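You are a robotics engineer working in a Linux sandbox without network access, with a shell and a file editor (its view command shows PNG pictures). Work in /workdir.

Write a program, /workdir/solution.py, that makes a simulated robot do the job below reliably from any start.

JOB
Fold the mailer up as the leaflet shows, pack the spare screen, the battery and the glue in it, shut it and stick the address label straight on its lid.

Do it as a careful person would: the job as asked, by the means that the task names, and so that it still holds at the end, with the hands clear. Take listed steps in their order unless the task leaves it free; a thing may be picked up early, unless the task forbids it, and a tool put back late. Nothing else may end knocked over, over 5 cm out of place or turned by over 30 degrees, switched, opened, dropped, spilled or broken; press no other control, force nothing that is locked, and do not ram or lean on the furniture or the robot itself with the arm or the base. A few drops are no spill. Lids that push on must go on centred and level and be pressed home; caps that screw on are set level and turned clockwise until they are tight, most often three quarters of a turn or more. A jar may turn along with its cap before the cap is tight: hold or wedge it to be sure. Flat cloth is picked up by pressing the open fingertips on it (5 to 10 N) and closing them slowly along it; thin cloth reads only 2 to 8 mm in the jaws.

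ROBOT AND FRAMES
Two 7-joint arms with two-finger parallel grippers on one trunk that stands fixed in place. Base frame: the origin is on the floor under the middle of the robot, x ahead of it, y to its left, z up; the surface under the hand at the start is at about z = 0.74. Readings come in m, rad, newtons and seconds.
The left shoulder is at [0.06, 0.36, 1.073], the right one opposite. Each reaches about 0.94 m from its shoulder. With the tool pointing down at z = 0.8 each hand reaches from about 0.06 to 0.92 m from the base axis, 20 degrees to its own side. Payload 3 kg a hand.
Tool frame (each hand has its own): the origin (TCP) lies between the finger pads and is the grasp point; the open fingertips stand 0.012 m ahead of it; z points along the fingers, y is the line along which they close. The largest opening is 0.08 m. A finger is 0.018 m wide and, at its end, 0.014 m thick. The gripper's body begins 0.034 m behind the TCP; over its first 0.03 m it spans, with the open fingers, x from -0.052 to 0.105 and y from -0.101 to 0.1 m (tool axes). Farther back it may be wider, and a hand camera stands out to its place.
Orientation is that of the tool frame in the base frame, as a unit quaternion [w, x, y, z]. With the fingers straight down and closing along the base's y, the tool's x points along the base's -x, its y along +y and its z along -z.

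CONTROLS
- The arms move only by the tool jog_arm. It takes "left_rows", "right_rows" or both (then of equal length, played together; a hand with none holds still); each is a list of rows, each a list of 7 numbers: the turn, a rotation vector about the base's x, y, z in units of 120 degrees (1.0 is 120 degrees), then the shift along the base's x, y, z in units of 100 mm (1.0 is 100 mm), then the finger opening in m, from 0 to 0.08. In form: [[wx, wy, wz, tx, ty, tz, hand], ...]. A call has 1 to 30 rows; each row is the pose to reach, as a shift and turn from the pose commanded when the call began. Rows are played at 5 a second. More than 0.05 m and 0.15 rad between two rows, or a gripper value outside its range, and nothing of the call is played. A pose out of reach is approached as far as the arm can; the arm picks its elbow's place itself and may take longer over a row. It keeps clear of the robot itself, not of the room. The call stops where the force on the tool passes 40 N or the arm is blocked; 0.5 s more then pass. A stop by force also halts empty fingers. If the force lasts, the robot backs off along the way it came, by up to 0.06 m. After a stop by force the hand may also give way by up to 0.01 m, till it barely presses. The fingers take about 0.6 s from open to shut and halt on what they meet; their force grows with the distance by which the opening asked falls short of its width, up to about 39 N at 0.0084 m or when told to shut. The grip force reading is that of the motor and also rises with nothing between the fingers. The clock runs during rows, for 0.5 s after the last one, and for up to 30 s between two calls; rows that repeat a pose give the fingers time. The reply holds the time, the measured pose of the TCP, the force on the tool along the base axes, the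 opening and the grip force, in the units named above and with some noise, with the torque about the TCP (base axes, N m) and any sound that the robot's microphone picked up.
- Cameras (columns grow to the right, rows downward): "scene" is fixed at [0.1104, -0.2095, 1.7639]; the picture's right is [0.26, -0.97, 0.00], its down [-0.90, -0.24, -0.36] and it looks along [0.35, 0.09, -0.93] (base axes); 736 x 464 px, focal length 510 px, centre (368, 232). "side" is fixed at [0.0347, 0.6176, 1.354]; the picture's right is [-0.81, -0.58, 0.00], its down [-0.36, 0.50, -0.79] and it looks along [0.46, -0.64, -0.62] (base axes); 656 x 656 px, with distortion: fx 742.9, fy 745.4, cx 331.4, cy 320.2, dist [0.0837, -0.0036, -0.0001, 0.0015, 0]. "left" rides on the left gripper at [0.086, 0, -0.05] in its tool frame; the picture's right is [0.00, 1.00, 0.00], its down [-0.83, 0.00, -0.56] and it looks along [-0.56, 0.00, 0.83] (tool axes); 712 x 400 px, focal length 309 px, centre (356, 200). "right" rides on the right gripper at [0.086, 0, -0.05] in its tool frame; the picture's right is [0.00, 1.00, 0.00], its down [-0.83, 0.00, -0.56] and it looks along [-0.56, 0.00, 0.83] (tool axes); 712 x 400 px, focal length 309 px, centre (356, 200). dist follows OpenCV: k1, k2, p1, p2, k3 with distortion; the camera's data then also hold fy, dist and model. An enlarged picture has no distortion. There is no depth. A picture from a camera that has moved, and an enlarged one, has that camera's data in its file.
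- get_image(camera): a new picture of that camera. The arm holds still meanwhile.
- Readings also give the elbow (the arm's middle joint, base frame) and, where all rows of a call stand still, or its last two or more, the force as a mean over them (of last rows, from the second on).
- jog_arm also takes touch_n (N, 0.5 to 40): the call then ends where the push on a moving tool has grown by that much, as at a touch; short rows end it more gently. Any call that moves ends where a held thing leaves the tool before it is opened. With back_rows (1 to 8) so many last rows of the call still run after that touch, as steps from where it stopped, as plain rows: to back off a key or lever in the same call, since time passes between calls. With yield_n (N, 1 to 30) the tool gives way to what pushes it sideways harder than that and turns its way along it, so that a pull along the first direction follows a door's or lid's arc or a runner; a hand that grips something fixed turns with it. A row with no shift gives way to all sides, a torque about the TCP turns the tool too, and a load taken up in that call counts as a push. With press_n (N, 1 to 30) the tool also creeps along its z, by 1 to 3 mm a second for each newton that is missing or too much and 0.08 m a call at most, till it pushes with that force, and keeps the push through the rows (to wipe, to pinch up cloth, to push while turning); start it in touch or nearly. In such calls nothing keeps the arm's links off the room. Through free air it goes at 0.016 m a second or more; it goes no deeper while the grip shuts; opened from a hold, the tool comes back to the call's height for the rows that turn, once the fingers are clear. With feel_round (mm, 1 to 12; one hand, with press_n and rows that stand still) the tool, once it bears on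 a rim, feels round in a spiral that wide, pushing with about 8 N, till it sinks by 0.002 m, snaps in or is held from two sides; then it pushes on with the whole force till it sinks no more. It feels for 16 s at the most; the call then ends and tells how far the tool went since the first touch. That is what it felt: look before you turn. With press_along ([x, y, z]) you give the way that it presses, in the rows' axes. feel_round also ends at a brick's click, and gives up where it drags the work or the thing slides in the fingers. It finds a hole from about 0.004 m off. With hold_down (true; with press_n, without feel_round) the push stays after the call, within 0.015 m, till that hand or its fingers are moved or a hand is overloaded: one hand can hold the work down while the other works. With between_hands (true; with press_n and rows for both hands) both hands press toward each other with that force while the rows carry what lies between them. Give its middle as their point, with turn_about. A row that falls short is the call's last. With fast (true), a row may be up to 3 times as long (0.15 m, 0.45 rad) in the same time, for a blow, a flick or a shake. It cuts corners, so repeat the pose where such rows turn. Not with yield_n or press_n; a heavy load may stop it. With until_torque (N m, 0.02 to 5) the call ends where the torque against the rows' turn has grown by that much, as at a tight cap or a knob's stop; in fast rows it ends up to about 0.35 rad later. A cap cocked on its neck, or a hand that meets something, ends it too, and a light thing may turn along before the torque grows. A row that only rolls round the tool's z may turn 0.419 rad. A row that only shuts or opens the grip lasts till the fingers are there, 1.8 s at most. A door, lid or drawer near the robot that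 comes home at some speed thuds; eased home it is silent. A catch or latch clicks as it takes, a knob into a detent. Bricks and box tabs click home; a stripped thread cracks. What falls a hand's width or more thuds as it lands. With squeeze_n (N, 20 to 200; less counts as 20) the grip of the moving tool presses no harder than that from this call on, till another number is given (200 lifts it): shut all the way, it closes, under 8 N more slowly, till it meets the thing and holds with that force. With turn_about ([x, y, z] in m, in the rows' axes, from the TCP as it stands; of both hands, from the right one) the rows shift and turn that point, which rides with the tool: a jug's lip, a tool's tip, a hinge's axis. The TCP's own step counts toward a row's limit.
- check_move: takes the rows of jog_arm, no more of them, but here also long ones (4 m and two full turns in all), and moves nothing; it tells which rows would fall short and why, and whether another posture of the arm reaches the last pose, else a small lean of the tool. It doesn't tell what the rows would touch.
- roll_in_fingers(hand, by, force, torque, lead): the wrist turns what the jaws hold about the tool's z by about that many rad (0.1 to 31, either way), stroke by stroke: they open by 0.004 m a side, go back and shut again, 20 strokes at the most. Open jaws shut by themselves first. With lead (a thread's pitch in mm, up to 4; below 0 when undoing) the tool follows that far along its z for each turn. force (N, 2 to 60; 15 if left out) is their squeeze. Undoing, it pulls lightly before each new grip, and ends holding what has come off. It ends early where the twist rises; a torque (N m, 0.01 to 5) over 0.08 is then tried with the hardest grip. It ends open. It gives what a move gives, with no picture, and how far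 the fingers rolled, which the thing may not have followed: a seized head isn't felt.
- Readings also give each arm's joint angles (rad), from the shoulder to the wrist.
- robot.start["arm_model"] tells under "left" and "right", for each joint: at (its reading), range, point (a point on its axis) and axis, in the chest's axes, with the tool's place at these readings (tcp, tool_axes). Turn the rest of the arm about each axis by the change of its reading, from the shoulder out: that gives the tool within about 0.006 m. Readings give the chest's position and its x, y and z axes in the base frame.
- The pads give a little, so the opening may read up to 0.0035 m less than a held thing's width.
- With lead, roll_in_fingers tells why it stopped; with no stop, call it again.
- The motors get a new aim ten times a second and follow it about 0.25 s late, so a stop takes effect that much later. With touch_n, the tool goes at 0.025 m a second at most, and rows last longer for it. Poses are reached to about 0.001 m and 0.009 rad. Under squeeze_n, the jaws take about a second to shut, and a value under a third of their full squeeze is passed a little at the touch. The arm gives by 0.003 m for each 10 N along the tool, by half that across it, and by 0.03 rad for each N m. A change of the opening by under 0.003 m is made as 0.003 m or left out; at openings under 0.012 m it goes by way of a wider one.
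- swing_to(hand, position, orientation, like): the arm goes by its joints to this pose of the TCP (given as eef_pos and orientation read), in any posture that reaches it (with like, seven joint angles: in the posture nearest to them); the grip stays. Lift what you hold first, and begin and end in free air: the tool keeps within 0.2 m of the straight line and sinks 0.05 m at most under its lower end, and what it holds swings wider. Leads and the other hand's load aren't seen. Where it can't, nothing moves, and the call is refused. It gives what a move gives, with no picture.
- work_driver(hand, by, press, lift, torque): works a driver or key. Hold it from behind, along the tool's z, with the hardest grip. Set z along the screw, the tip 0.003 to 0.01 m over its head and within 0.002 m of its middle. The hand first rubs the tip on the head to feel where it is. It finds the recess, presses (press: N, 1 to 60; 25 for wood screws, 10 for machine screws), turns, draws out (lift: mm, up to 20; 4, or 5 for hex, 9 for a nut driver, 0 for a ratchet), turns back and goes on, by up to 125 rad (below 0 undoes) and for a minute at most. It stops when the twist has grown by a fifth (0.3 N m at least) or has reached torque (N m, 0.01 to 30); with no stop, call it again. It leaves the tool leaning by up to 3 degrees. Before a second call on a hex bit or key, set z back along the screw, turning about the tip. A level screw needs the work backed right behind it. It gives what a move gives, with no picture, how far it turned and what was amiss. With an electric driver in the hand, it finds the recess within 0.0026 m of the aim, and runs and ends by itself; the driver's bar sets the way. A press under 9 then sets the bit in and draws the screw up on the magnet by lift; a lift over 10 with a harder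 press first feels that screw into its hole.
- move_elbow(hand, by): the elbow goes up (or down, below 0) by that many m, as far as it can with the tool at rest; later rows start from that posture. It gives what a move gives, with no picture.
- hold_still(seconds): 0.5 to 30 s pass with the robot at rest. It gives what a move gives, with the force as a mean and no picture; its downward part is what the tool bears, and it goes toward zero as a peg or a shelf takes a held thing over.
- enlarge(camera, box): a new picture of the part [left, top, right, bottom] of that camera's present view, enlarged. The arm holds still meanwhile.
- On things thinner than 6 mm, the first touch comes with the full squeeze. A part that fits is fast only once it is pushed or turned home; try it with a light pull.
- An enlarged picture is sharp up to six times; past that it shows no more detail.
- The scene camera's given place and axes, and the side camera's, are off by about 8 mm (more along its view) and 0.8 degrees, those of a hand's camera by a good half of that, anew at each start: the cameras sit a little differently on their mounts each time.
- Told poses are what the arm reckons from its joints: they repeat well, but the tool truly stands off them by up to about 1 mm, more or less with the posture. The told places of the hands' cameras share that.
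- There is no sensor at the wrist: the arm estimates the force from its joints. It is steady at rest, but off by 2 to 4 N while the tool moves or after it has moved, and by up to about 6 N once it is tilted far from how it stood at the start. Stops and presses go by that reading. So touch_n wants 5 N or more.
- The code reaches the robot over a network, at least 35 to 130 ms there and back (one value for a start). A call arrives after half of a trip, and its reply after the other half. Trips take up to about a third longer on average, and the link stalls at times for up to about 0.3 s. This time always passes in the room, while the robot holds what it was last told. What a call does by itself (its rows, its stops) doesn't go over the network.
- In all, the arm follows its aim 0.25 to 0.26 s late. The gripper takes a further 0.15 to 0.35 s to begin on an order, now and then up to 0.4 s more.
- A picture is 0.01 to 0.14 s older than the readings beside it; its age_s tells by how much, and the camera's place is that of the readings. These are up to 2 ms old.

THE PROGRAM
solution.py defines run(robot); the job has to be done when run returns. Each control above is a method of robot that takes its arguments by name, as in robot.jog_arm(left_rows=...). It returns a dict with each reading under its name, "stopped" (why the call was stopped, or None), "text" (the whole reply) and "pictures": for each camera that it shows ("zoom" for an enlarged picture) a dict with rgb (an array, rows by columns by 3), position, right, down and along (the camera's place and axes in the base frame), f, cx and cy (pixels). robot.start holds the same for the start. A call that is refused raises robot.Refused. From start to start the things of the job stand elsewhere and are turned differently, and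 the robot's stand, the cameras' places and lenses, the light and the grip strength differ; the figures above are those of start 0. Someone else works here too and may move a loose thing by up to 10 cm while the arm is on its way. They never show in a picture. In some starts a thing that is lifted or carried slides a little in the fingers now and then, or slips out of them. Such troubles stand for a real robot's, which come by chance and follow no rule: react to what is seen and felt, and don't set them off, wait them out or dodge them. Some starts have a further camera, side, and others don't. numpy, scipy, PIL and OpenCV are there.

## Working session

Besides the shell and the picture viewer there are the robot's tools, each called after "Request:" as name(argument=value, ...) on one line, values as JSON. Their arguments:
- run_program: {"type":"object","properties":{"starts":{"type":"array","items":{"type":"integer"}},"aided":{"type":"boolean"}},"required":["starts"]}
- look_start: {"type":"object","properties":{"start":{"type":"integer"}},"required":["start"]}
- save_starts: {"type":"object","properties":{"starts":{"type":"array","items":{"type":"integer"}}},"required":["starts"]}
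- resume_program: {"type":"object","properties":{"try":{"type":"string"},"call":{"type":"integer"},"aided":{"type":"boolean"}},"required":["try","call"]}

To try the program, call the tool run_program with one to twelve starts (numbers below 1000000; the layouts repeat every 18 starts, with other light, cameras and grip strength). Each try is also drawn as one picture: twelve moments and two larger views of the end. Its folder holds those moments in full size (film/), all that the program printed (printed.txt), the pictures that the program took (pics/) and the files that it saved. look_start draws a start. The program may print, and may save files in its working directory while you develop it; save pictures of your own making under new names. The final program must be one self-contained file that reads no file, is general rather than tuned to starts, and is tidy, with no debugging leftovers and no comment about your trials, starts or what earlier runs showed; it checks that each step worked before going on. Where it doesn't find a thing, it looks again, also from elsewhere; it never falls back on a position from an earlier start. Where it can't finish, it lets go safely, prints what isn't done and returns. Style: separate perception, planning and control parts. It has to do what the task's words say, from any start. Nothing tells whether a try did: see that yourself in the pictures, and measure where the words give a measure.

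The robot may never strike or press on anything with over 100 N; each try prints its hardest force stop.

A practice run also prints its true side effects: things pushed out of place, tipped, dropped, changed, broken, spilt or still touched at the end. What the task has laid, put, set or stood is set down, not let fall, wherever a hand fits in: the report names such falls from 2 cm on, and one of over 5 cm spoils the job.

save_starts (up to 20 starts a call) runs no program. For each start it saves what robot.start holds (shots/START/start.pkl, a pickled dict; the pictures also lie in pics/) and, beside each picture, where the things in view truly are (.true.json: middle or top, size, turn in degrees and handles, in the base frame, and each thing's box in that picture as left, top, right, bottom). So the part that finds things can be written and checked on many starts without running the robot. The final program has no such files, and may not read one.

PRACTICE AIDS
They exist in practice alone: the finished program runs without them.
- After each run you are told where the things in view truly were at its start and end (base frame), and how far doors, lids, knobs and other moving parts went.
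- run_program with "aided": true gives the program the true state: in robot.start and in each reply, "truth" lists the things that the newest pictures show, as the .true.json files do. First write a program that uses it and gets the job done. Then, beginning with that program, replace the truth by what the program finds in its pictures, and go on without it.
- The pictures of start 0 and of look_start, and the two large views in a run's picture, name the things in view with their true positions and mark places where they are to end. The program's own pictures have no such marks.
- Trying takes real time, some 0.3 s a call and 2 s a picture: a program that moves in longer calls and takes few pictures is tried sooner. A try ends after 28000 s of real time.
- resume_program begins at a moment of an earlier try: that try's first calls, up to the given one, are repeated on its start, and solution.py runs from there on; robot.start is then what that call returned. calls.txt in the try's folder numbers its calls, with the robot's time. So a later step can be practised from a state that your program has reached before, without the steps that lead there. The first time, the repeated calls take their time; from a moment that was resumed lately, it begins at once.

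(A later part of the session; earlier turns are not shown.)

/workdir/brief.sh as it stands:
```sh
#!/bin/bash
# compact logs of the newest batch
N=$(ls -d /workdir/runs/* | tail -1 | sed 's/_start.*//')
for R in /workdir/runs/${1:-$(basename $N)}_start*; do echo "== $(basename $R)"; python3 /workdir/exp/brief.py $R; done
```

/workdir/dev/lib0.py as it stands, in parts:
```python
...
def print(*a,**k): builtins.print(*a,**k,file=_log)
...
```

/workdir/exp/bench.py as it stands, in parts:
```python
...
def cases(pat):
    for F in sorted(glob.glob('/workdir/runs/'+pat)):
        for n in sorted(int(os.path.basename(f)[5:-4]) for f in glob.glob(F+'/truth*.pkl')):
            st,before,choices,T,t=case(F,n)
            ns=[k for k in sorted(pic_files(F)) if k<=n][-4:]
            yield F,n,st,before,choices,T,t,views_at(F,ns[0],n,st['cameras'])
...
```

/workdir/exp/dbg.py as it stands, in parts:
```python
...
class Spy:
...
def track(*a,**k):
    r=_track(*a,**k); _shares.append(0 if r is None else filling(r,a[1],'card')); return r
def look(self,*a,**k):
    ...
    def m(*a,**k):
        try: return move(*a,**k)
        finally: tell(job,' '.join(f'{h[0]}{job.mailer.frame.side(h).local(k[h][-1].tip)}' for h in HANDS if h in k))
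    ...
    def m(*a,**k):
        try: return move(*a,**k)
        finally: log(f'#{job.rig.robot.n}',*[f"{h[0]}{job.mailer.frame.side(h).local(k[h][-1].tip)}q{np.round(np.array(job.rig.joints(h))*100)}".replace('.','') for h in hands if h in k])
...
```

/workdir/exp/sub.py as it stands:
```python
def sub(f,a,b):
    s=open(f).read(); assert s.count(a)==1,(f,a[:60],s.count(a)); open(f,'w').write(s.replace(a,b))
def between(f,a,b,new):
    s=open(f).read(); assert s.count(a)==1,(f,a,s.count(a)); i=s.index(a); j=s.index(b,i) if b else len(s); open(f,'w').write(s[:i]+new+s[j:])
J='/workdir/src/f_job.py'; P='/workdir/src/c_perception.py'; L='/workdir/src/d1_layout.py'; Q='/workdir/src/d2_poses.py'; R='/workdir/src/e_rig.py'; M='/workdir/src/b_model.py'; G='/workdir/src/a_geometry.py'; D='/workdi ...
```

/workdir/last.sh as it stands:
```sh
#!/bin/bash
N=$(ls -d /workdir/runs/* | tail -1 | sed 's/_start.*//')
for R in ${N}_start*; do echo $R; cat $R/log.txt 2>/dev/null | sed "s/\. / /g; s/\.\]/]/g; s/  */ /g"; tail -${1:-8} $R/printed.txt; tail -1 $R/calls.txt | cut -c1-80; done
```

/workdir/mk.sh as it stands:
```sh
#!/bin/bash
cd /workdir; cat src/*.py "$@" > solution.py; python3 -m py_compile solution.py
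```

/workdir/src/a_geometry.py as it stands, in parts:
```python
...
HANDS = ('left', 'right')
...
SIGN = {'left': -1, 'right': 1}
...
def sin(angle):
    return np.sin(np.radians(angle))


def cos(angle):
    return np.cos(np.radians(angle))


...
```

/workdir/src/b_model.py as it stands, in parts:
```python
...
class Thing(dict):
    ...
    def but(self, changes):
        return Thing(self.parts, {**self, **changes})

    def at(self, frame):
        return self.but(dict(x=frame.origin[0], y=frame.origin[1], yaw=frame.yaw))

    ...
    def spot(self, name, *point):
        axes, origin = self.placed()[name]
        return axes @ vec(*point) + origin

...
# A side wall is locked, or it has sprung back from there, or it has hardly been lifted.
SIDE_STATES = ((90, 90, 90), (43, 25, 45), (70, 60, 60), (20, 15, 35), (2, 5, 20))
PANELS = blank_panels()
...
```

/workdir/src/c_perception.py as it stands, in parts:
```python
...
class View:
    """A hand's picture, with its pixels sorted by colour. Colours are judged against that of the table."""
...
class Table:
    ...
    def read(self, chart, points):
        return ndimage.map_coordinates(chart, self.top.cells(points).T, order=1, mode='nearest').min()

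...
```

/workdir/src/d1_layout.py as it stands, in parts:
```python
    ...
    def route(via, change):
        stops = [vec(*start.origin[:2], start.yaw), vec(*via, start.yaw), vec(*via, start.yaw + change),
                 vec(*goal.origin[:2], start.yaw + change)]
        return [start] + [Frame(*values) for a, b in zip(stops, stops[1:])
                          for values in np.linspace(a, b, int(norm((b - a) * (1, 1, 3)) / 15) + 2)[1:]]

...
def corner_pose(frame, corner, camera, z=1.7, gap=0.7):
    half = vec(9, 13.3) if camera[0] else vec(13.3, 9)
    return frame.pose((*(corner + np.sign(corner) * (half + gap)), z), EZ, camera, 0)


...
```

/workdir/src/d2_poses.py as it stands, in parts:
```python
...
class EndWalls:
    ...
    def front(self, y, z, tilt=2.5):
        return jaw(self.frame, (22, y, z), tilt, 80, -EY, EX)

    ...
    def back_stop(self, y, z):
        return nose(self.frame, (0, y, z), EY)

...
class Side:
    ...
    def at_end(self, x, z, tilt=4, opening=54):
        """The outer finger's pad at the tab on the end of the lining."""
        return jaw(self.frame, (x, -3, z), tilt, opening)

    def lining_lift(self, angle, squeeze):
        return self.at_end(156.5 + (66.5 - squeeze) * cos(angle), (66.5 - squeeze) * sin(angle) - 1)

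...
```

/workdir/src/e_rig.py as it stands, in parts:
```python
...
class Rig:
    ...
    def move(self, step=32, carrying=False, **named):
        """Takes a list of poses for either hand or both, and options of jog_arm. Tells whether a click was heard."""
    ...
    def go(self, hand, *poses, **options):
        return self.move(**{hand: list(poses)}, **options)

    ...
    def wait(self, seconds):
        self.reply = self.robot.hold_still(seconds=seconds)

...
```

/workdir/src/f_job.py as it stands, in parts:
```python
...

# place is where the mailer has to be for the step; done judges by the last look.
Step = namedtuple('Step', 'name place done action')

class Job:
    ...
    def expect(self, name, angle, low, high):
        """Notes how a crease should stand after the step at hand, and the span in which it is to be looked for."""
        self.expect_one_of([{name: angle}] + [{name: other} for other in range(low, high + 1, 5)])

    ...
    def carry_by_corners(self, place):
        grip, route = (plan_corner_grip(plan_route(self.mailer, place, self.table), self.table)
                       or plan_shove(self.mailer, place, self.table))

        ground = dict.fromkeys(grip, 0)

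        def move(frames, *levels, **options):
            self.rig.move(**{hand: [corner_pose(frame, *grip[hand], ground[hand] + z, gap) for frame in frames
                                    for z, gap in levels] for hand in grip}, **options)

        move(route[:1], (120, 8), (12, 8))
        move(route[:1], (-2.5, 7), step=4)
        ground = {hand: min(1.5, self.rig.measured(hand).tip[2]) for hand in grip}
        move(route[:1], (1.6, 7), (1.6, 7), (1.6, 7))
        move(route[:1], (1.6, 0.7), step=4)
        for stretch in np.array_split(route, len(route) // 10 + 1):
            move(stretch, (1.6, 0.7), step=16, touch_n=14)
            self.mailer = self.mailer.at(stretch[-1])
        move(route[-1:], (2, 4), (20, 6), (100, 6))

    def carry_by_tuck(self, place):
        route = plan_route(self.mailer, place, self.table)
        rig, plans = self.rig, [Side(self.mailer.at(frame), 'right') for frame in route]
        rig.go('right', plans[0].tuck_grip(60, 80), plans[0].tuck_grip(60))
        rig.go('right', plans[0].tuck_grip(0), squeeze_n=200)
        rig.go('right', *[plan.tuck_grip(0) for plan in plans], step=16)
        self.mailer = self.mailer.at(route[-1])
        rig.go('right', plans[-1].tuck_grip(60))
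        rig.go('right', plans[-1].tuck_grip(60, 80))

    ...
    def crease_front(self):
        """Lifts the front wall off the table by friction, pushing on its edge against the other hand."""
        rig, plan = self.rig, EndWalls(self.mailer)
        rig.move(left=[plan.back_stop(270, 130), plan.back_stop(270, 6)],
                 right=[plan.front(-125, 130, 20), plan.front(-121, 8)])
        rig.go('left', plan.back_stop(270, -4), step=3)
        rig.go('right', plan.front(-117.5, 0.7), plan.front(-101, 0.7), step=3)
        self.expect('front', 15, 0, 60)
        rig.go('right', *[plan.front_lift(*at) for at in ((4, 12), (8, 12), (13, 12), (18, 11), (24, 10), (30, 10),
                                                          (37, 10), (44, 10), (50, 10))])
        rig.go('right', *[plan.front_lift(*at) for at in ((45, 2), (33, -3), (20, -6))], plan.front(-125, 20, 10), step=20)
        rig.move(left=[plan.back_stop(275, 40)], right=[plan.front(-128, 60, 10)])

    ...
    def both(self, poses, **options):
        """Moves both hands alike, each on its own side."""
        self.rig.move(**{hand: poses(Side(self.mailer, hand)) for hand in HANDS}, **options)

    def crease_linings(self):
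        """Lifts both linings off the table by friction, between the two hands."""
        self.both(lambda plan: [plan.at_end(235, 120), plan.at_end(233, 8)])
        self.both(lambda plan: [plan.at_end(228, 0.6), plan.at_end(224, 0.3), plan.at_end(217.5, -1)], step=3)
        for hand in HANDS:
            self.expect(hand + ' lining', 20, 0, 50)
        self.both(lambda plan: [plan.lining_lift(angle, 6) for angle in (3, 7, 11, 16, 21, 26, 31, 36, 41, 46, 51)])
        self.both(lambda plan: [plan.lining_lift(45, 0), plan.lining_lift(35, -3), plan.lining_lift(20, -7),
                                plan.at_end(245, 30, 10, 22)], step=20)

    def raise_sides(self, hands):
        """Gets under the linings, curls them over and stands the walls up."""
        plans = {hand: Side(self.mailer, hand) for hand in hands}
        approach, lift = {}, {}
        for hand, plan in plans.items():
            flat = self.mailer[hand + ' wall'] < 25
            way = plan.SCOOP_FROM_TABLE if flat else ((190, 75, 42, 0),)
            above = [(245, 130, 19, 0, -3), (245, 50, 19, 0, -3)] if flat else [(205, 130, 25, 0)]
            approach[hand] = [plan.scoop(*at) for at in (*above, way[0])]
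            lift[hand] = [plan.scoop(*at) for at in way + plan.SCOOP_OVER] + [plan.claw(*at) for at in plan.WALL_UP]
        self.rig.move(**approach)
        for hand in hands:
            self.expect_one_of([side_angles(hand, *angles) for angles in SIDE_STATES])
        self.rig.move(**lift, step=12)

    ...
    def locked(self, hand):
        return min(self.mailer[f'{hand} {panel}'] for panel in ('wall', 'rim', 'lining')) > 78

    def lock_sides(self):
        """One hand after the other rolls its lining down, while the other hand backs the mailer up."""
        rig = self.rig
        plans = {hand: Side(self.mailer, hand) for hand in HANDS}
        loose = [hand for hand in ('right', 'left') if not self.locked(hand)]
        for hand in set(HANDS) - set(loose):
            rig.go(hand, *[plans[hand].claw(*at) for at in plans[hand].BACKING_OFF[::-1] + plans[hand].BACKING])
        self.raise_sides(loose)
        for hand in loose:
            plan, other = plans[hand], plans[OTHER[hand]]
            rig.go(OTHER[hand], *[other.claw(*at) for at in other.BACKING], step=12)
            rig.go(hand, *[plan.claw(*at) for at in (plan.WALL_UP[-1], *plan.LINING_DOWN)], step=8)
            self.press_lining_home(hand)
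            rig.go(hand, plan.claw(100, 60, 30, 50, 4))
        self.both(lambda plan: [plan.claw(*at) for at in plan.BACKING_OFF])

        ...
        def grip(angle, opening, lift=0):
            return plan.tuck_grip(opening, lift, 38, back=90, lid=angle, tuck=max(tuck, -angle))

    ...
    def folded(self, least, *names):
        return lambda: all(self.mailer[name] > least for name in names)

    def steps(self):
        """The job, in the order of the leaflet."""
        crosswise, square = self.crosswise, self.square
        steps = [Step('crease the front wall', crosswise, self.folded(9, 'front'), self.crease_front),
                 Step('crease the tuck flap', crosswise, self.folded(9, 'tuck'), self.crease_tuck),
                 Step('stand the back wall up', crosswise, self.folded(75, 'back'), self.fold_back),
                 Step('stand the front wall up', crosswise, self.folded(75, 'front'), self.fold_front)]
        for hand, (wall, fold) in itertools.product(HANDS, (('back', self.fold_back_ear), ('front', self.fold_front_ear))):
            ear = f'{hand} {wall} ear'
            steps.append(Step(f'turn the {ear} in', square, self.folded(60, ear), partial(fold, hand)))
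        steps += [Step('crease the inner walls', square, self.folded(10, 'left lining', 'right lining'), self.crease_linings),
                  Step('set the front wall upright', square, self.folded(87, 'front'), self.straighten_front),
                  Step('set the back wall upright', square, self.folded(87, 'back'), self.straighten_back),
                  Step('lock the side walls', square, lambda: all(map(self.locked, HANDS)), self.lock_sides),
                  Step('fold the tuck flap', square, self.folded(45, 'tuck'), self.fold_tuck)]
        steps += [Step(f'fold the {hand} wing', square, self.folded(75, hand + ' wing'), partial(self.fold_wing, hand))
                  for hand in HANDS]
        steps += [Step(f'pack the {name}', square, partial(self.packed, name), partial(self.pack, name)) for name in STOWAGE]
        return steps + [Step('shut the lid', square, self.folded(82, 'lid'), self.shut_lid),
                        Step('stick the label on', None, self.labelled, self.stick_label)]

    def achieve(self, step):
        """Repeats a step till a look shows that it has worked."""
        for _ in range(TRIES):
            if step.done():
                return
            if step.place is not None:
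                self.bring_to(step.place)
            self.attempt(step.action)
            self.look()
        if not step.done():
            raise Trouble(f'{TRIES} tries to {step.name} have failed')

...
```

Request:
resume_program(try="131_start13", call=362, aided=true)

```text
start 13: the program ran to its end; ended at 819 s after 30 calls; force stops 0; side effects: order mailer right inner is still touched; order mailer left inner is still touched; picture: runs/138_start13/film.png
truly, at the start (base frame, m): mailer middle [0.496, 0.03, 0.741], turned 63.0 degrees; spare screen middle [0.421, 0.281, 0.748], turned -41.0 degrees; mailer inside top [0.493, 0.032, 0.743], turned 63.0 degrees; battery middle [0.619, 0.418, 0.748], turned -108.0 degrees; glue middle [0.695, 0.252, 0.749], turned -63.0 degrees; address label middle [0.508, -0.359, 0.815], turned -72.0 degrees; mailer left front ear middle [0.518, -0.101, 0.741], turned to -0.0 degrees (shut 90.0, open 0.0); mailer left wall top middle [0.424, -0.109, 0.741], turned to -0.0 degrees (shut 90.0, open 0.0); mailer left outer wall middle [0.441, -0.077, 0.741], turned to -0.0 degrees (shut 90.0, open 0.0); mailer left inner wall middle [0.408, -0.14, 0.741], turned to -0.0 degrees (shut 90.0, open 0.0); mailer front wall middle [0.568, -0.007, 0.741], turned to 0.0 degrees (shut 90.0, open 0.0); mailer left back ear middle [0.376, -0.028, 0.741], turned to 0.0 degrees (shut 90.0, open 0.0); label feeder middle [0.547, -0.347, 0.777], turned -72.0 degrees; mailer back wall middle [0.424, 0.068, 0.741], turned to -0.0 degrees (shut 90.0, open 0.0); mailer right inner wall middle [0.584, 0.201, 0.741], turned to -0.0 degrees (shut 90.0, open 0.0); mailer left lid wing middle [0.307, 0.015, 0.741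], turned to 0.0 degrees (shut 90.0, open 0.0)
truly, at the end (base frame, m): mailer middle [0.425, 0.03, 0.741], turned -90.0 degrees; spare screen middle [0.442, 0.5, 0.748], turned 0.0 degrees; mailer inside top [0.429, 0.03, 0.743], turned -90.0 degrees; battery middle [0.619, 0.418, 0.748], turned -108.0 degrees; glue middle [0.74, 0.339, 0.749], turned -90.0 degrees; address label middle [0.508, -0.359, 0.815], turned -72.0 degrees; mailer right inner wall middle [0.424, -0.155, 0.762], turned to 23.7 degrees (shut 90.0, open 0.0); mailer left inner wall middle [0.426, 0.217, 0.759], turned to 19.0 degrees (shut 90.0, open 0.0); mailer right wall top middle [0.424, -0.127, 0.742], turned to 13.5 degrees (shut 90.0, open 0.0); mailer left wall top middle [0.426, 0.187, 0.742], turned to 11.9 degrees (shut 90.0, open 0.0); mailer right outer wall middle [0.425, -0.091, 0.741], turned to -0.1 degrees (shut 90.0, open 0.0); mailer left outer wall middle [0.426, 0.151, 0.741], turned to -0.1 degrees (shut 90.0, open 0.0); mailer right front ear middle [0.391, -0.054, 0.776], turned to 91.1 degrees (shut 90.0, open 0.0); mailer right back ear middle [0.46, -0.056, 0.776], turned to 88.5 degrees (shut 90.0, open 0.0); mailer left front ear middle [0.391, 0.116, 0.776], turned to 88.1 degrees (shut 90.0, open 0.0); mailer left back ear middle [0.46, 0.115, 0.776], turned to 88.1 degrees (shut 90.0, open 0.0)
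truly, parts that move: mailer left front ear turns from 90 (shut) to 0 (open) degrees: -0 at the start, -0 to 88.1 on the way, 88.1 at the end; mailer left wall top turns from 90 (shut) to 0 (open) degrees: -0 at the start, -0.5 to 12 on the way, 11.9 at the end; mailer left outer wall turns from 90 (shut) to 0 (open) degrees: -0 at the start, -0.1 to 0.1 on the way, -0.1 at the end; mailer left inner wall turns from 90 (shut) to 0 (open) degrees: -0 at the start, -0 to 19 on the way, 19 at the end; mailer front wall turns from 90 (shut) to 0 (open) degrees: 0 at the start, 0 to 0 on the way, 0 at the end; mailer left back ear turns from 90 (shut) to 0 (open) degrees: 0 at the start, 0 to 88.1 on the way, 88.1 at the end; mailer back wall turns from 90 (shut) to 0 (open) degrees: -0 at the start, -0 to -0 on the way, -0 at the end; mailer right inner wall turns from 90 (shut) to 0 (open) degrees: -0 at the start, -0 to 23.7 on the way, 23.7 at the end
```

```bash
cd /workdir && ./last.sh 3; cp runs/138_start13/m.png /tmp/m.png
```

```text
/workdir/runs/138_start13
#373 look 426,31,-90 s0.94 err 0,0,-0 Lbe=95(88) |F4
#375 in l F[ 9 -1 4] e[31 5 11] 0.0/-0.5/0.4 r F[9 1 6] e[33 5 11] 0.0/0.9/0.4 box [ 0 -0 2]
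#377 10 l F[10 0 3] e[38 -2 1] -0.0/3.6/4.1 r F[11 3 2] e[43 -2 -3] -0.0/4.3/4.5 box [ 1 -1 2]
#379 20 l F[13 -2 4] e[42 -4 9] -0.0/8.0/9.8 r F[13 1 4] e[50 -3 6] -0.0/8.6/10.3 box [ 0 -1 1]
#381 22 l F[12 0 3] e[49 -3 7] -0.0/8.7/10.8 r F[13 2 3] e[49 -2 6] -0.0/9.5/11.4 box [ 0 -1 1]
#383 24 l F[14 -1 6] e[49 -1 9] -0.0/9.5/11.9 r F[13 0 4] e[50 -2 15] -0.0/10.9/13.0 box [ 0 -1 1]
#385 26 l F[12 1 5] e[48 -1 13] -0.0/10.5/12.9 r F[9 0 4] e[35 0 15] -0.0/13.8/15.6 box [ 1 -1 1]
#387 28 l F[13 0 6] e[47 0 13] -0.1/11.4/14.1 r F[10 1 5] e[34 -1 16] -0.0/13.8/18.0 box [ 1 -1 1]
#389 30 l F[13 -0 6] e[45 0 18] -0.1/12.0/15.5 r F[11 2 6] e[34 -2 14] -0.1/13.6/20.1 box [ 1 -1 1]
#391 33 l F[14 -0 8] e[46 -1 23] -0.1/11.9/19.0 r F[8 3 6] e[32 -1 20] -0.1/13.5/23.7 box [ 1 -1 1]
392 819.1 s enlarge
```

View /tmp/m.png

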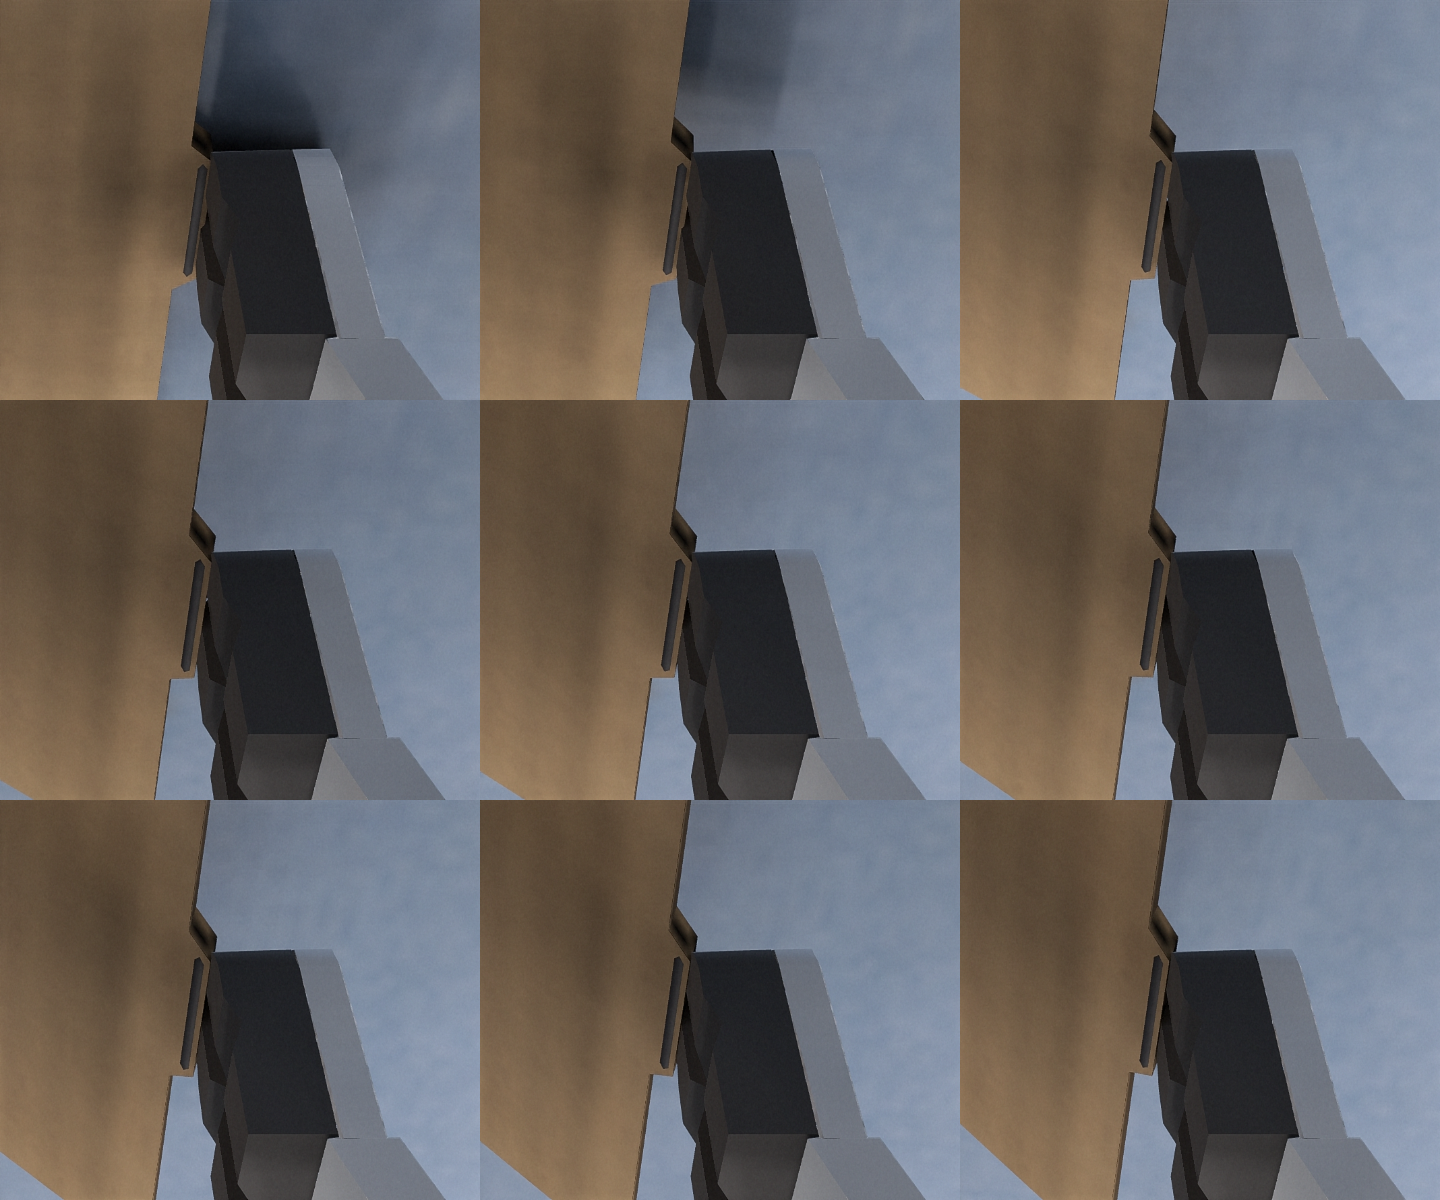

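```bash
cd /workdir && cat > /tmp/e.py <<'EOT'
exec(open('/workdir/exp/sub.py').read())
between(J,"        ground = dict.fromkeys(grip, 0)","    def carry_by_tuck",'''        def move(frame, *levels, **options):
            self.rig.move(**{hand: [corner_pose(frame, *grip[hand], z, gap) for z, gap in levels] for hand in grip}, **options)

        move(route[0], (120, 8), (12, 8))
        move(route[0], (4, 7), (1.8, 5), (1.8, 0.7), step=3)
        for frame in route[1:]:
            move(frame, (1.8, 0.7), step=16, touch_n=14)
            self.mailer = self.mailer.at(frame)
        move(route[-1], (2, 4), (20, 6), (100, 6))

''')
sub(J,'''plan.back_stop(270, 6)],
                 right=[plan.front(-125, 130, 20), plan.front(-121, 8)])
        rig.go('left', plan.back_stop(270, -4), step=3)''','''plan.back_stop(270, 5)],
                 right=[plan.front(-125, 130, 20), plan.front(-121, 8)])
        rig.go('left', plan.back_stop(270, -2.5), step=1)''')
between(J,"    def crease_linings","    def raise_sides",'''    def crease_linings(self):
        """Lifts both linings off the table by friction, between the two hands."""
        self.both(lambda plan: [plan.at_end(240, 120), plan.at_end(238, 8)])
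        self.both(lambda plan: [plan.at_end(232, 1.5), plan.at_end(226, 0.6), plan.lining_lift(0, 4)], step=2)
        for hand in HANDS:
            self.expect(hand + ' lining', 27, 0, 50)
            self.expect(hand + ' wall', 0, 0, 15)
        for stage in range(0, 60, 10):
            self.both(lambda plan: [plan.lining_lift(angle, 4 + angle / 30) for angle in range(stage + 2, stage + 11, 2)])
        self.rig.wait(5)
        self.both(lambda plan: [plan.lining_lift(45, 2), plan.lining_lift(35, -1), plan.lining_lift(20, -5),
                                plan.at_end(245, 30, 10, 22)], step=20)

    def linings_clear(self):
        """Whether a finger can get under the end of either lining."""
        return all(self.mailer.spot(hand + ' lining', 222 * SIGN[hand], 0, 0)[2] > 20 or self.locked(hand) for hand in HANDS)

''')
sub(Q,"return self.at_end(156.5 + (66.5 - squeeze) * cos(angle), (66.5 - squeeze) * sin(angle) - 1)","return self.at_end(156.5 + (69 - squeeze) * cos(angle), (69 - squeeze) * sin(angle))")
sub(M,"(20, 15, 35), (2, 5, 20))","(20, 15, 35), (2, 5, 20), (0, 0, 8))")
sub(J,'''# place is where the mailer has to be for the step; done judges by the last look.
Step = namedtuple('Step', 'name place done action')''','''# place is where the mailer has to be for the step; done judges by the last look; needs are steps that every try rests on.
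Step = namedtuple('Step', 'name place done action needs', defaults=[()])''')
between(J,"        steps += [Step('crease the inner walls'","        steps += [Step(f'fold the {hand} wing'",'''        readying = [Step('set the front wall upright', square, self.folded(87, 'front'), self.straighten_front),
                    Step('set the back wall upright', square, self.folded(87, 'back'), self.straighten_back),
                    Step('crease the inner walls', square, self.linings_clear, self.crease_linings)]
        steps += [Step('lock the side walls', square, lambda: all(map(self.locked, HANDS)), self.lock_sides, readying),
                  Step('fold the tuck flap', square, self.folded(45, 'tuck'), self.fold_tuck)]
''')
sub(J,'''                return
            if step.place is not None:''','''                return
            for need in step.needs:
                self.achieve(need)
            if step.place is not None:''')
EOT
python3 /tmp/e.py && ./mk.sh exp/dbg.py && cat lds.py && cat > /tmp/b.py <<'EOT'
exec(open('/workdir/exp/bench.py').read().split("if __name__")[0])
C=list(cases('131_start*'))+list(cases('134_*'))
C=[c for c in C if any('lining' in k for o in c[3+1] for d in o for k in d) and 'left lining' in c[5] and 'right lining' in c[5]]
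old=View.contrast
def shade(self,colour):
    a,b,c=old(self,colour)
    return (a,b,c|(self.masks['dark']&~self.masks['card'])) if colour=='card' else (a,b,c)
def anyc(self,colour):
    a,b,c=old(self,colour)
    return (a,b,self.clear&~self.masks['card']) if colour=='card' else (a,b,c)
hz=lambda m:[round(m.spot(h+' lining',222*SIGN[h],0,0)[2]) for h in HANDS]
for F,n,st,before,choices,T,t,V in C:
    out=[]
    for f in (old,shade,anyc):
        View.contrast=f; m=track(before,V,choices); out.append(hz(m) if m else None)
    print(F[-9:],n,'true',hz(st['mailer'].but(T)),*out)
EOT
python3 /tmp/b.py
```

```text
import sys,os,pickle,glob,types
cwd=os.getcwd(); os.chdir('/tmp/w')
src=''.join(open(f).read() for f in sorted(glob.glob('/workdir/src/*.py')))+open('/workdir/exp/dbg.py').read()
exec(compile(src,'all','exec'),globals()); os.chdir(cwd)
1_start13 376 true [1, 2] [2, 3] [2, 4] [2, 4]
1_start13 390 true [13, 9] [13, 10] [13, 9] [14, 9]
1_start13 419 true [33, 13] [26, 14] [26, 13] [26, 13]
1_start13 510 true [24, 8] [25, 10] [24, 9] [24, 9]
1_start13 729 true [22, 60] [28, 59] [27, 60] [27, 60]
31_start8 332 true [3, 10] [4, 10] [4, 10] [4, 10]
31_start8 361 true [11, 29] [11, 29] [11, 28] [11, 28]
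31_start8 454 true [5, 24] [7, 25] [7, 24] [7, 24]
31_start8 517 true [6, 23] [7, 24] [8, 24] [7, 24]
31_start8 610 true [7, 23] [9, 23] [9, 23] [9, 23]
31_start8 688 true [5, 23] [8, 24] [8, 24] [8, 24]
31_start9 411 true [2, 12] [3, 12] [3, 12] [3, 12]
31_start9 440 true [11, 29] [12, 30] [12, 29] [12, 29]
31_start9 531 true [7, 24] [8, 25] [8, 24] [8, 24]
31_start9 594 true [7, 24] [9, 24] [9, 24] [9, 24]
31_start9 720 true [7, 25] [9, 25] [9, 25] [9, 25]
31_start9 795 true [7, 24] [9, 25] None None
4_start13 397 true [30, 28] [29, 28] [30, 28] [30, 28]
```

```bash
cd /workdir && cat > /tmp/e.py <<'EOT'
exec(open('/workdir/exp/sub.py').read())
sub(J,'''        self.raise_sides(loose)
''','''        self.raise_sides(loose)
        for wall in ('front', 'back'):
            self.expect(wall, 90, 75, 90)
''')
EOT
python3 /tmp/e.py && ./mk.sh exp/dbg.py; cat exp/brief.py
```

```text
import sys,re
R=sys.argv[1]; out=[]; steps=[]
for l in open(R+'/log.txt'):
    l=l.strip()
    m=re.match(r'#(\d+) (\w+)(.*)',l)
    if m and m[2]=='look':
        F=int(re.search(r'\|F(\d+)',l)[1]); e=re.search(r'err (\S+)',l); s=float(re.search(r' s(\d\.\d+)',l)[1])
        bad=F>36 or ' in ' in l or 'gap' in l or 'tilt' in l or s<0.66 or (e and max(abs(int(v)) for v in e[1].split(','))>2) or any(abs(int(a)-int(b))>9 for a,b in re.findall(r'=(-?\d+)\((-?\d+)\)',l))
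        out.append('\n'+l+'\n' if bad else f'@{m[1]}')
    elif m and m[2]=='STOP':
        if 'left the tool' in l: out.append('~')
        else: out.append('[STOP'+m[1]+re.sub(r'stopped in |the force on the tool | hand','',m[3])[:28]+']')
    elif m and m[2]=='heard': out.append('('+l.split(': ')[1][:5]+')')
    elif m and m[2] not in('fold','raise_sides','press_wall_down'): out.append(''.join(w[:2] for w in m[2].split('_'))+''.join('.'+w[0] for w in m[3].split()))
    elif not m: out.append('\n'+l+'\n')
print(re.sub(r'\s*\n\s*','\n',' '.join(out)).strip())
print(open(R+"/printed.txt").read().strip().split("\n")[-1][:100])
```

Request:
run_program(starts=[13,8,9], aided=true)

```text
start 13: the program ran to its end; ended at 1171 s after 532 calls; force stops 2, the hardest at 40 N; side effects: none; picture: runs/139_start13/film.png
truly, at the start (base frame, m): mailer middle [0.496, 0.03, 0.741], turned 63.0 degrees; spare screen middle [0.421, 0.281, 0.748], turned -41.0 degrees; mailer inside top [0.493, 0.032, 0.743], turned 63.0 degrees; battery middle [0.619, 0.418, 0.748], turned -108.0 degrees; glue middle [0.695, 0.252, 0.749], turned -63.0 degrees; address label middle [0.508, -0.359, 0.815], turned -72.0 degrees; mailer left front ear middle [0.518, -0.101, 0.741], turned to -0.0 degrees (shut 90.0, open 0.0); mailer left wall top middle [0.424, -0.109, 0.741], turned to -0.0 degrees (shut 90.0, open 0.0); mailer left outer wall middle [0.441, -0.077, 0.741], turned to -0.0 degrees (shut 90.0, open 0.0); mailer left inner wall middle [0.408, -0.14, 0.741], turned to -0.0 degrees (shut 90.0, open 0.0); mailer front wall middle [0.568, -0.007, 0.741], turned to 0.0 degrees (shut 90.0, open 0.0); mailer left back ear middle [0.376, -0.028, 0.741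], turned to 0.0 degrees (shut 90.0, open 0.0); label feeder middle [0.547, -0.347, 0.777], turned -72.0 degrees; mailer back wall middle [0.424, 0.068, 0.741], turned to -0.0 degrees (shut 90.0, open 0.0); mailer right inner wall middle [0.584, 0.201, 0.741], turned to -0.0 degrees (shut 90.0, open 0.0); mailer left lid wing middle [0.307, 0.015, 0.741], turned to 0.0 degrees (shut 90.0, open 0.0)
truly, at the end (base frame, m): mailer middle [0.422, 0.037, 0.741], turned -88.0 degrees; spare screen middle [0.424, 0.039, 0.751], turned -88.0 degrees; mailer inside top [0.426, 0.037, 0.743], turned -88.0 degrees; battery middle [0.424, 0.037, 0.767], turned -89.0 degrees; glue middle [0.424, 0.035, 0.784], turned -88.0 degrees; address label middle [0.421, 0.038, 0.806], turned -88.0 degrees; mailer left wall top middle [0.42, 0.123, 0.807], turned to 89.3 degrees (shut 90.0, open 0.0); label feeder middle [0.546, -0.347, 0.777], turned -72.0 degrees; mailer left lid wing middle [0.422, 0.113, 0.781], turned to 94.0 degrees (shut 90.0, open 0.0); mailer left outer wall middle [0.42, 0.126, 0.774], turned to 89.6 degrees (shut 90.0, open 0.0); mailer left back ear middle [0.447, 0.123, 0.772], turned to 89.4 degrees (shut 90.0, open 0.0); mailer left inner wall middle [0.42, 0.119, 0.775], turned to 90.1 degrees (shut 90.0, open 0.0); mailer left front ear middle [0.392, 0.122, 0.773], turned to 89.4 degrees (shut 90.0, open 0.0); mailer right wall top middle [0.425, -0.048, 0.807], turned to 90.1 degrees (shut 90.0, open 0.0); mailer lid middle [0.423, 0.037, 0.804], turned to 91.5 degrees (shut 90.0, open 0.0); mailer right outer wall middle [0.425, -0.051, 0.774], turned to 89.6 degrees (shut 90.0, open 0.0)
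truly, parts that move: mailer left front ear turns from 90 (shut) to 0 (open) degrees: -0 at the start, -55.1 to 150.6 on the way, 89.4 at the end; mailer left wall top turns from 90 (shut) to 0 (open) degrees: -0 at the start, -0.5 to 92.5 on the way, 89.3 at the end; mailer left outer wall turns from 90 (shut) to 0 (open) degrees: -0 at the start, -0.1 to 90.5 on the way, 89.6 at the end; mailer left inner wall turns from 90 (shut) to 0 (open) degrees: -0 at the start, -0 to 123.5 on the way, 90.1 at the end; mailer front wall turns from 90 (shut) to 0 (open) degrees: 0 at the start, 0 to 150.2 on the way, 89.2 at the end; mailer left back ear turns from 90 (shut) to 0 (open) degrees: 0 at the start, -39.2 to 150.1 on the way, 89.4 at the end; mailer back wall turns from 90 (shut) to 0 (open) degrees: -0 at the start, -0 to 150.9 on the way, 91.2 at the end; mailer right inner wall turns from 90 (shut) to 0 (open) degrees: -0 at the start, -0 to 122.3 on the way, 89.3 at the end
Drawing back, as a move was cut short: stopped in row 3 (left hand): the force on the tool passed its limit at 40 N
Drawing back, as a move was cut short: stopped in row 13 (left hand): the force on the tool passed its limit at 40 N
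The mailer is folded, packed, shut and labelled.

start 8: the program ran to its end; ended at 791 s after 376 calls; force stops 1, the hardest at 40 N; side effects: none; picture: runs/139_start8/film.png
truly, at the start (base frame, m): mailer middle [0.467, -0.15, 0.741], turned -29.0 degrees; spare screen middle [0.279, 0.196, 0.748], turned 94.0 degrees; mailer inside top [0.469, -0.147, 0.743], turned -29.0 degrees; battery middle [0.417, 0.206, 0.748], turned 31.0 degrees; glue middle [0.527, 0.197, 0.749], turned -110.0 degrees; address label middle [0.402, -0.449, 0.815], turned -104.0 degrees; mailer right front ear middle [0.522, -0.271, 0.741], turned to -0.0 degrees (shut 90.0, open 0.0); mailer front wall middle [0.428, -0.222, 0.741], turned to 0.0 degrees (shut 90.0, open 0.0); mailer right outer wall middle [0.573, -0.208, 0.741], turned to -0.0 degrees (shut 90.0, open 0.0); mailer tuck flap middle [0.58, 0.058, 0.741], turned to -0.0 degrees (shut 90.0, open 0.0); sealed ampelvo carton middle [0.817, 0.335, 0.791], turned -92.0 degrees; mailer right wall top middle [0.604, -0.225, 0.741], turned to -0.0 degrees (shut 90.0, open 0.0); mailer right inner wall middle [0.635, -0.242, 0.741], turned to -0.0 degrees (shut 90.0, open 0.0); mailer right back ear middle [0.598, -0.131, 0.741], turned to 0.0 degrees (shut 90.0, open 0.0); mailer back wall middle [0.506, -0.079, 0.741], turned to -0.0 degrees (shut 90.0, open 0.0); label feeder middle [0.442, -0.459, 0.777], turned -104.0 degrees
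truly, at the end (base frame, m): mailer middle [0.358, 0.104, 0.788], turned -116.0 degrees; spare screen middle [0.381, 0.48, 0.748], turned 180.0 degrees; mailer inside top [0.361, 0.103, 0.785], turned -116.0 degrees; battery middle [0.541, 0.42, 0.748], turned 180.0 degrees; glue middle [0.641, 0.238, 0.749], turned -90.0 degrees; address label middle [0.402, -0.449, 0.815], turned -104.0 degrees; mailer front wall middle [0.372, 0.098, 0.845], turned to 89.5 degrees (shut 90.0, open 0.0); mailer left front ear middle [0.415, 0.172, 0.824], turned to 87.0 degrees (shut 90.0, open 0.0); mailer left inner wall middle [0.464, 0.166, 0.81], turned to 70.4 degrees (shut 90.0, open 0.0); mailer left wall top middle [0.462, 0.199, 0.805], turned to 33.6 degrees (shut 90.0, open 0.0); mailer left outer wall middle [0.428, 0.192, 0.796], turned to 50.1 degrees (shut 90.0, open 0.0); mailer right front ear middle [0.339, 0.019, 0.824], turned to 89.4 degrees (shut 90.0, open 0.0); mailer leaflet middle [0.794, -0.222, 0.873], turned -92.0 degrees; mailer right wall top middle [0.376, 0.0, 0.809], turned to 80.5 degrees (shut 90.0, open 0.0); mailer right inner wall middle [0.352, 0.017, 0.799], turned to 98.8 degrees (shut 90.0, open 0.0); mailer left back ear middle [0.439, 0.161, 0.763], turned to 85.0 degrees (shut 90.0, open 0.0)
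truly, parts that move: mailer right front ear turns from 90 (shut) to 0 (open) degrees: -0 at the start, -44 to 154.4 on the way, 89.4 at the end; mailer front wall turns from 90 (shut) to 0 (open) degrees: 0 at the start, 0 to 149.9 on the way, 89.5 at the end; mailer right outer wall turns from 90 (shut) to 0 (open) degrees: -0 at the start, -0.1 to 90.4 on the way, 89.6 at the end; mailer tuck flap turns from 90 (shut) to 0 (open) degrees: -0 at the start, -0 to 34.6 on the way, 13.2 at the end; mailer right wall top turns from 90 (shut) to 0 (open) degrees: -0 at the start, -1.1 to 83.3 on the way, 80.5 at the end; mailer right inner wall turns from 90 (shut) to 0 (open) degrees: -0 at the start, -0 to 121.2 on the way, 98.8 at the end; mailer right back ear turns from 90 (shut) to 0 (open) degrees: 0 at the start, -43.3 to 151.4 on the way, 89.8 at the end; mailer back wall turns from 90 (shut) to 0 (open) degrees: -0 at the start, -0.1 to 151.9 on the way, 70.6 at the end
Drawing back, as a move was cut short: out of reach
Drawing back, as a move was cut short: stopped in row 3 (left hand): the force on the tool passed its limit at 40 N
Giving up, as the mailer is not to be seen
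Not done: lock the side walls, fold the tuck flap, fold the left wing, fold the right wing, pack the spare screen, pack the battery, pack the glue, shut the lid, stick the label on

start 9: the program ran to its end; ended at 1063 s after 482 calls; force stops 0; side effects: none; picture: runs/139_start9/film.png
truly, at the start (base frame, m): mailer middle [0.473, -0.015, 0.741], turned 127.0 degrees; spare screen middle [0.601, 0.174, 0.748], turned -12.0 degrees; mailer inside top [0.47, -0.018, 0.743], turned 127.0 degrees; battery middle [0.47, 0.315, 0.748], turned 137.0 degrees; glue middle [0.648, 0.372, 0.749], turned -92.0 degrees; address label middle [0.606, -0.382, 0.815], turned -84.0 degrees; mailer left outer wall middle [0.547, -0.112, 0.741], turned to -0.0 degrees (shut 90.0, open 0.0); mailer left wall top middle [0.569, -0.14, 0.741], turned to -0.0 degrees (shut 90.0, open 0.0); mailer left back ear middle [0.474, -0.149, 0.741], turned to 0.0 degrees (shut 90.0, open 0.0); mailer left inner wall middle [0.59, -0.168, 0.741], turned to -0.0 degrees (shut 90.0, open 0.0); mailer left front ear middle [0.601, -0.051, 0.741], turned to -0.0 degrees (shut 90.0, open 0.0); mailer back wall middle [0.408, -0.065, 0.741], turned to -0.0 degrees (shut 90.0, open 0.0); mailer front wall middle [0.538, 0.034, 0.741], turned to 0.0 degrees (shut 90.0, open 0.0); mailer left lid wing middle [0.407, -0.193, 0.741], turned to 0.0 degrees (shut 90.0, open 0.0); mailer lid middle [0.345, -0.113, 0.741], turned to -0.0 degrees (shut 90.0, open 0.0); mailer right back ear middle [0.345, 0.021, 0.741], turned to 0.0 degrees (shut 90.0, open 0.0)
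truly, at the end (base frame, m): mailer middle [0.447, 0.032, 0.741], turned -86.0 degrees; spare screen middle [0.762, 0.341, 0.748], turned 0.0 degrees; mailer inside top [0.451, 0.032, 0.743], turned -86.0 degrees; battery middle [0.4, 0.517, 0.748], turned 90.0 degrees; glue middle [0.642, 0.58, 0.749], turned 0.0 degrees; address label middle [0.606, -0.382, 0.815], turned -84.0 degrees; mailer left lid wing middle [0.559, 0.141, 0.826], turned to 13.7 degrees (shut 90.0, open 0.0); mailer left wall top middle [0.44, 0.117, 0.807], turned to 81.2 degrees (shut 90.0, open 0.0); mailer left back ear middle [0.487, 0.121, 0.779], turned to 89.2 degrees (shut 90.0, open 0.0); mailer right lid wing middle [0.566, -0.049, 0.838], turned to 56.2 degrees (shut 90.0, open 0.0); mailer left outer wall middle [0.44, 0.12, 0.774], turned to 89.6 degrees (shut 90.0, open 0.0); mailer left inner wall middle [0.44, 0.113, 0.776], turned to 98.1 degrees (shut 90.0, open 0.0); mailer right wall top middle [0.453, -0.053, 0.807], turned to 88.1 degrees (shut 90.0, open 0.0); mailer left front ear middle [0.413, 0.115, 0.772], turned to 89.4 degrees (shut 90.0, open 0.0); mailer tuck flap middle [0.632, 0.047, 0.864], turned to 9.1 degrees (shut 90.0, open 0.0); mailer lid middle [0.57, 0.042, 0.821], turned to -27.3 degrees (shut 90.0, open 0.0)
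truly, parts that move: mailer left outer wall turns from 90 (shut) to 0 (open) degrees: -0 at the start, -0.2 to 90.5 on the way, 89.6 at the end; mailer left wall top turns from 90 (shut) to 0 (open) degrees: -0 at the start, -0.6 to 84 on the way, 81.2 at the end; mailer left back ear turns from 90 (shut) to 0 (open) degrees: 0 at the start, -37 to 145.5 on the way, 89.2 at the end; mailer left inner wall turns from 90 (shut) to 0 (open) degrees: -0 at the start, -0 to 124.2 on the way, 98.1 at the end; mailer left front ear turns from 90 (shut) to 0 (open) degrees: -0 at the start, -54.7 to 149.6 on the way, 89.4 at the end; mailer back wall turns from 90 (shut) to 0 (open) degrees: -0 at the start, -0 to 150.4 on the way, 58.3 at the end; mailer front wall turns from 90 (shut) to 0 (open) degrees: 0 at the start, 0 to 150.9 on the way, 90.1 at the end; mailer left lid wing turns from 90 (shut) to 0 (open) degrees: 0 at the start, 0 to 13.7 on the way, 13.7 at the end
Giving up, as 4 tries to fold the tuck flap have failed
Not done: fold the tuck flap, fold the left wing, fold the right wing, pack the spare screen, pack the battery, pack the glue, shut the lid, stick the label on
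```

```bash
cd /workdir && ./brief.sh | cut -c1-700
```

```text
== 139_start13
survey [ 1. -1. -0.] [ 1.  0. -0.] [ 3.  1. -0.] [ 1. -0. -1.] [-2. -2. -0.] places (540, -10, 24) (420, 30, 19)
seas.s.s sedo.s.s seas.g sedo.g @51 cabyco @82 crfr [STOP87 row 3 (left): passed its li] wi @99 crtu @115 foba @135 fofr @154 cabytu @169 fobaea.l @189 fofrea.l @205 fobaea.r [STOP208 row 13 (left): passed its l] wi @220 fobaea.r @240 fofrea.r @256 stfr @270 stba @284 crli @304 losi prliho.r (click) prliho.l (click)
#339 look 427,32,-91 s0.90 err 0,-0,-1 F=90 B=89 Low=90(90) Ltop=90(90) Liw=90(90) Lbe=95(89) Row=89(90) Rtop=90(88) Riw=90(92) |F37
fotu @359 fowi.l
#376 look 430,33,-91 s0.93 err 1,-1,-1 Lbe=95(89) Lwing=98(94) |F18 in 0.00,0.00,0.00
fowi.r
#394 look 429,31,-91 s0.93 err 1,-1,-0 Lbe=95(89) Rwing=98(96) |F18 in 0.00,0.00,0.00
pa.s.s
#420 look 430,32,-92 s0.77 err 1,-0,-1 Lbe=95(89) |F5 in 0.66,0.00,0.03
pa.b
#446 look 428,32,-92 s0.77 err 1,0,-0 Lbe=95(89) |F3 in 0.15,0.58,0.04
pa.g
#472 look 428,32,-92 s0.76 err 1,-0,0 Lbe=95(89) |F4 in 0.12,0.13,0.64
shli @492 stla pela
laid [-0. -0.] 0.3
@532
laid [ 0. -1.] 0.4
The mailer is folded, packed, shut and labelled.
== 139_start8
survey [-0. -1.  0.] [0. 1. 0.] [ 2. -0.  0.] [ 2. -0. -1.] [-2. -0. -1.] places (450, -30, 26) (400, 20, 23)
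seas.b sedo.b seas.s.s sedo.s.s seas.g [STOP49 row 5 (left): changed by as]
located #53 glue moved 74 err [ 2.  1. -0.]
sedo.g @80 cabyco @108 cabyco @125 crfr @141 crtu @157 foba @177 fofr @196 cabytu @211 fobaea.l @231 fofrea.l @247 fobaea.r @267 fofrea.r @283 stfr @297 stba
#301 ['left hand out of reach, approached as far as the arm can: row 11 (row 11: the arm would meet the other arm; short by 0.012 m and 0.0 rad)']
wi
#313 look 409,22,-90 s0.92 err 1,-0,-0 B=93(92) LID=3(3) Lbe=95(88) |F23 gap(17, 'hand/blade#301')
crli @333 losi prliho.r (click) prliho.l [STOP351 row 3 (left): passed its li] wi (thud) wi
Not done: lock the side walls, fold the tuck flap, fold the left wing, fold the right wing, pack the
== 139_start9
survey [1. 1. 1.] [-1.  2.  0.] [-2.  3.  1.] [-0.  4.  0.] [ 3.  1. -0.] places (540, 130, 22) (440, 20, 19)
seas.g sedo.g seas.b sedo.b seas.s.s sedo.s.s @68 cabyco @102 cabyco
#133 look 538,135,2 s0.96 err 1,1,0  |F3 gap(-4, 'elbow/blade#118')
crfr @149 crtu @165 foba
#185 look 538,141,2 s0.94 err 1,1,0 B=92(91) LID=5(6) Lbe=-18(-18) Rbe=-20(-18) |F20 gap(9, 'blade/l7#177')
fofr @204 cabytu @220 fobaea.l @240 fofrea.l @256 fobaea.r @276 fofrea.r @292 stfr @306 stba @320 crli @340 losi prliho.r (click) prliho.l (click)
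#399 look 453,24,-88 s0.88 err 2,2,1 F=89 B=72 Low=91(90) Ltop=90(82) Liw=90(98) Lwing=0(14) Row=90(90) Rtop=90(80) Riw=90(99) Rfe=95(89) Rbe=97(89) Rwing=0(56) |F38
fotu
#419 look 452,26,-87 s0.91 err 4,2,1 LID=-34(-27) T=37(9) Ltop=90(81) Liw=90(98) Lwing=0(14) Rtop=90(84) Rfe=95(89) Rbe=97(90) Rwing=0(56) |F19
fotu ~
#440 look 450,29,-86 s0.91 err 2,1,1 LID=-35(-27) T=29(9) Ltop=90(81) Liw=90(98) Lwing=0(14) Rtop=90(84) Rfe=95(89) Rbe=97(89) Rwing=0(56) |F18
fotu
#460 look 450,31,-86 s0.91 err 3,1,0 LID=-32(-27) T=12(9) Ltop=90(81) Liw=90(98) Lwing=0(14) Rfe=95(89) Rbe=97(89) Rwing=0(56) |F16
fotu
#480 look 449,33,-85 s0.91 err 2,1,1 LID=-33(-27) T=12(9) Ltop=90(81) Liw=90(98) Lwing=0(14) Rfe=95(89) Rbe=98(89) Rwing=0(56) |F16
wi
Not done: fold the tuck flap, fold the left wing, fold the right wing, pack the spare screen, pack t
```

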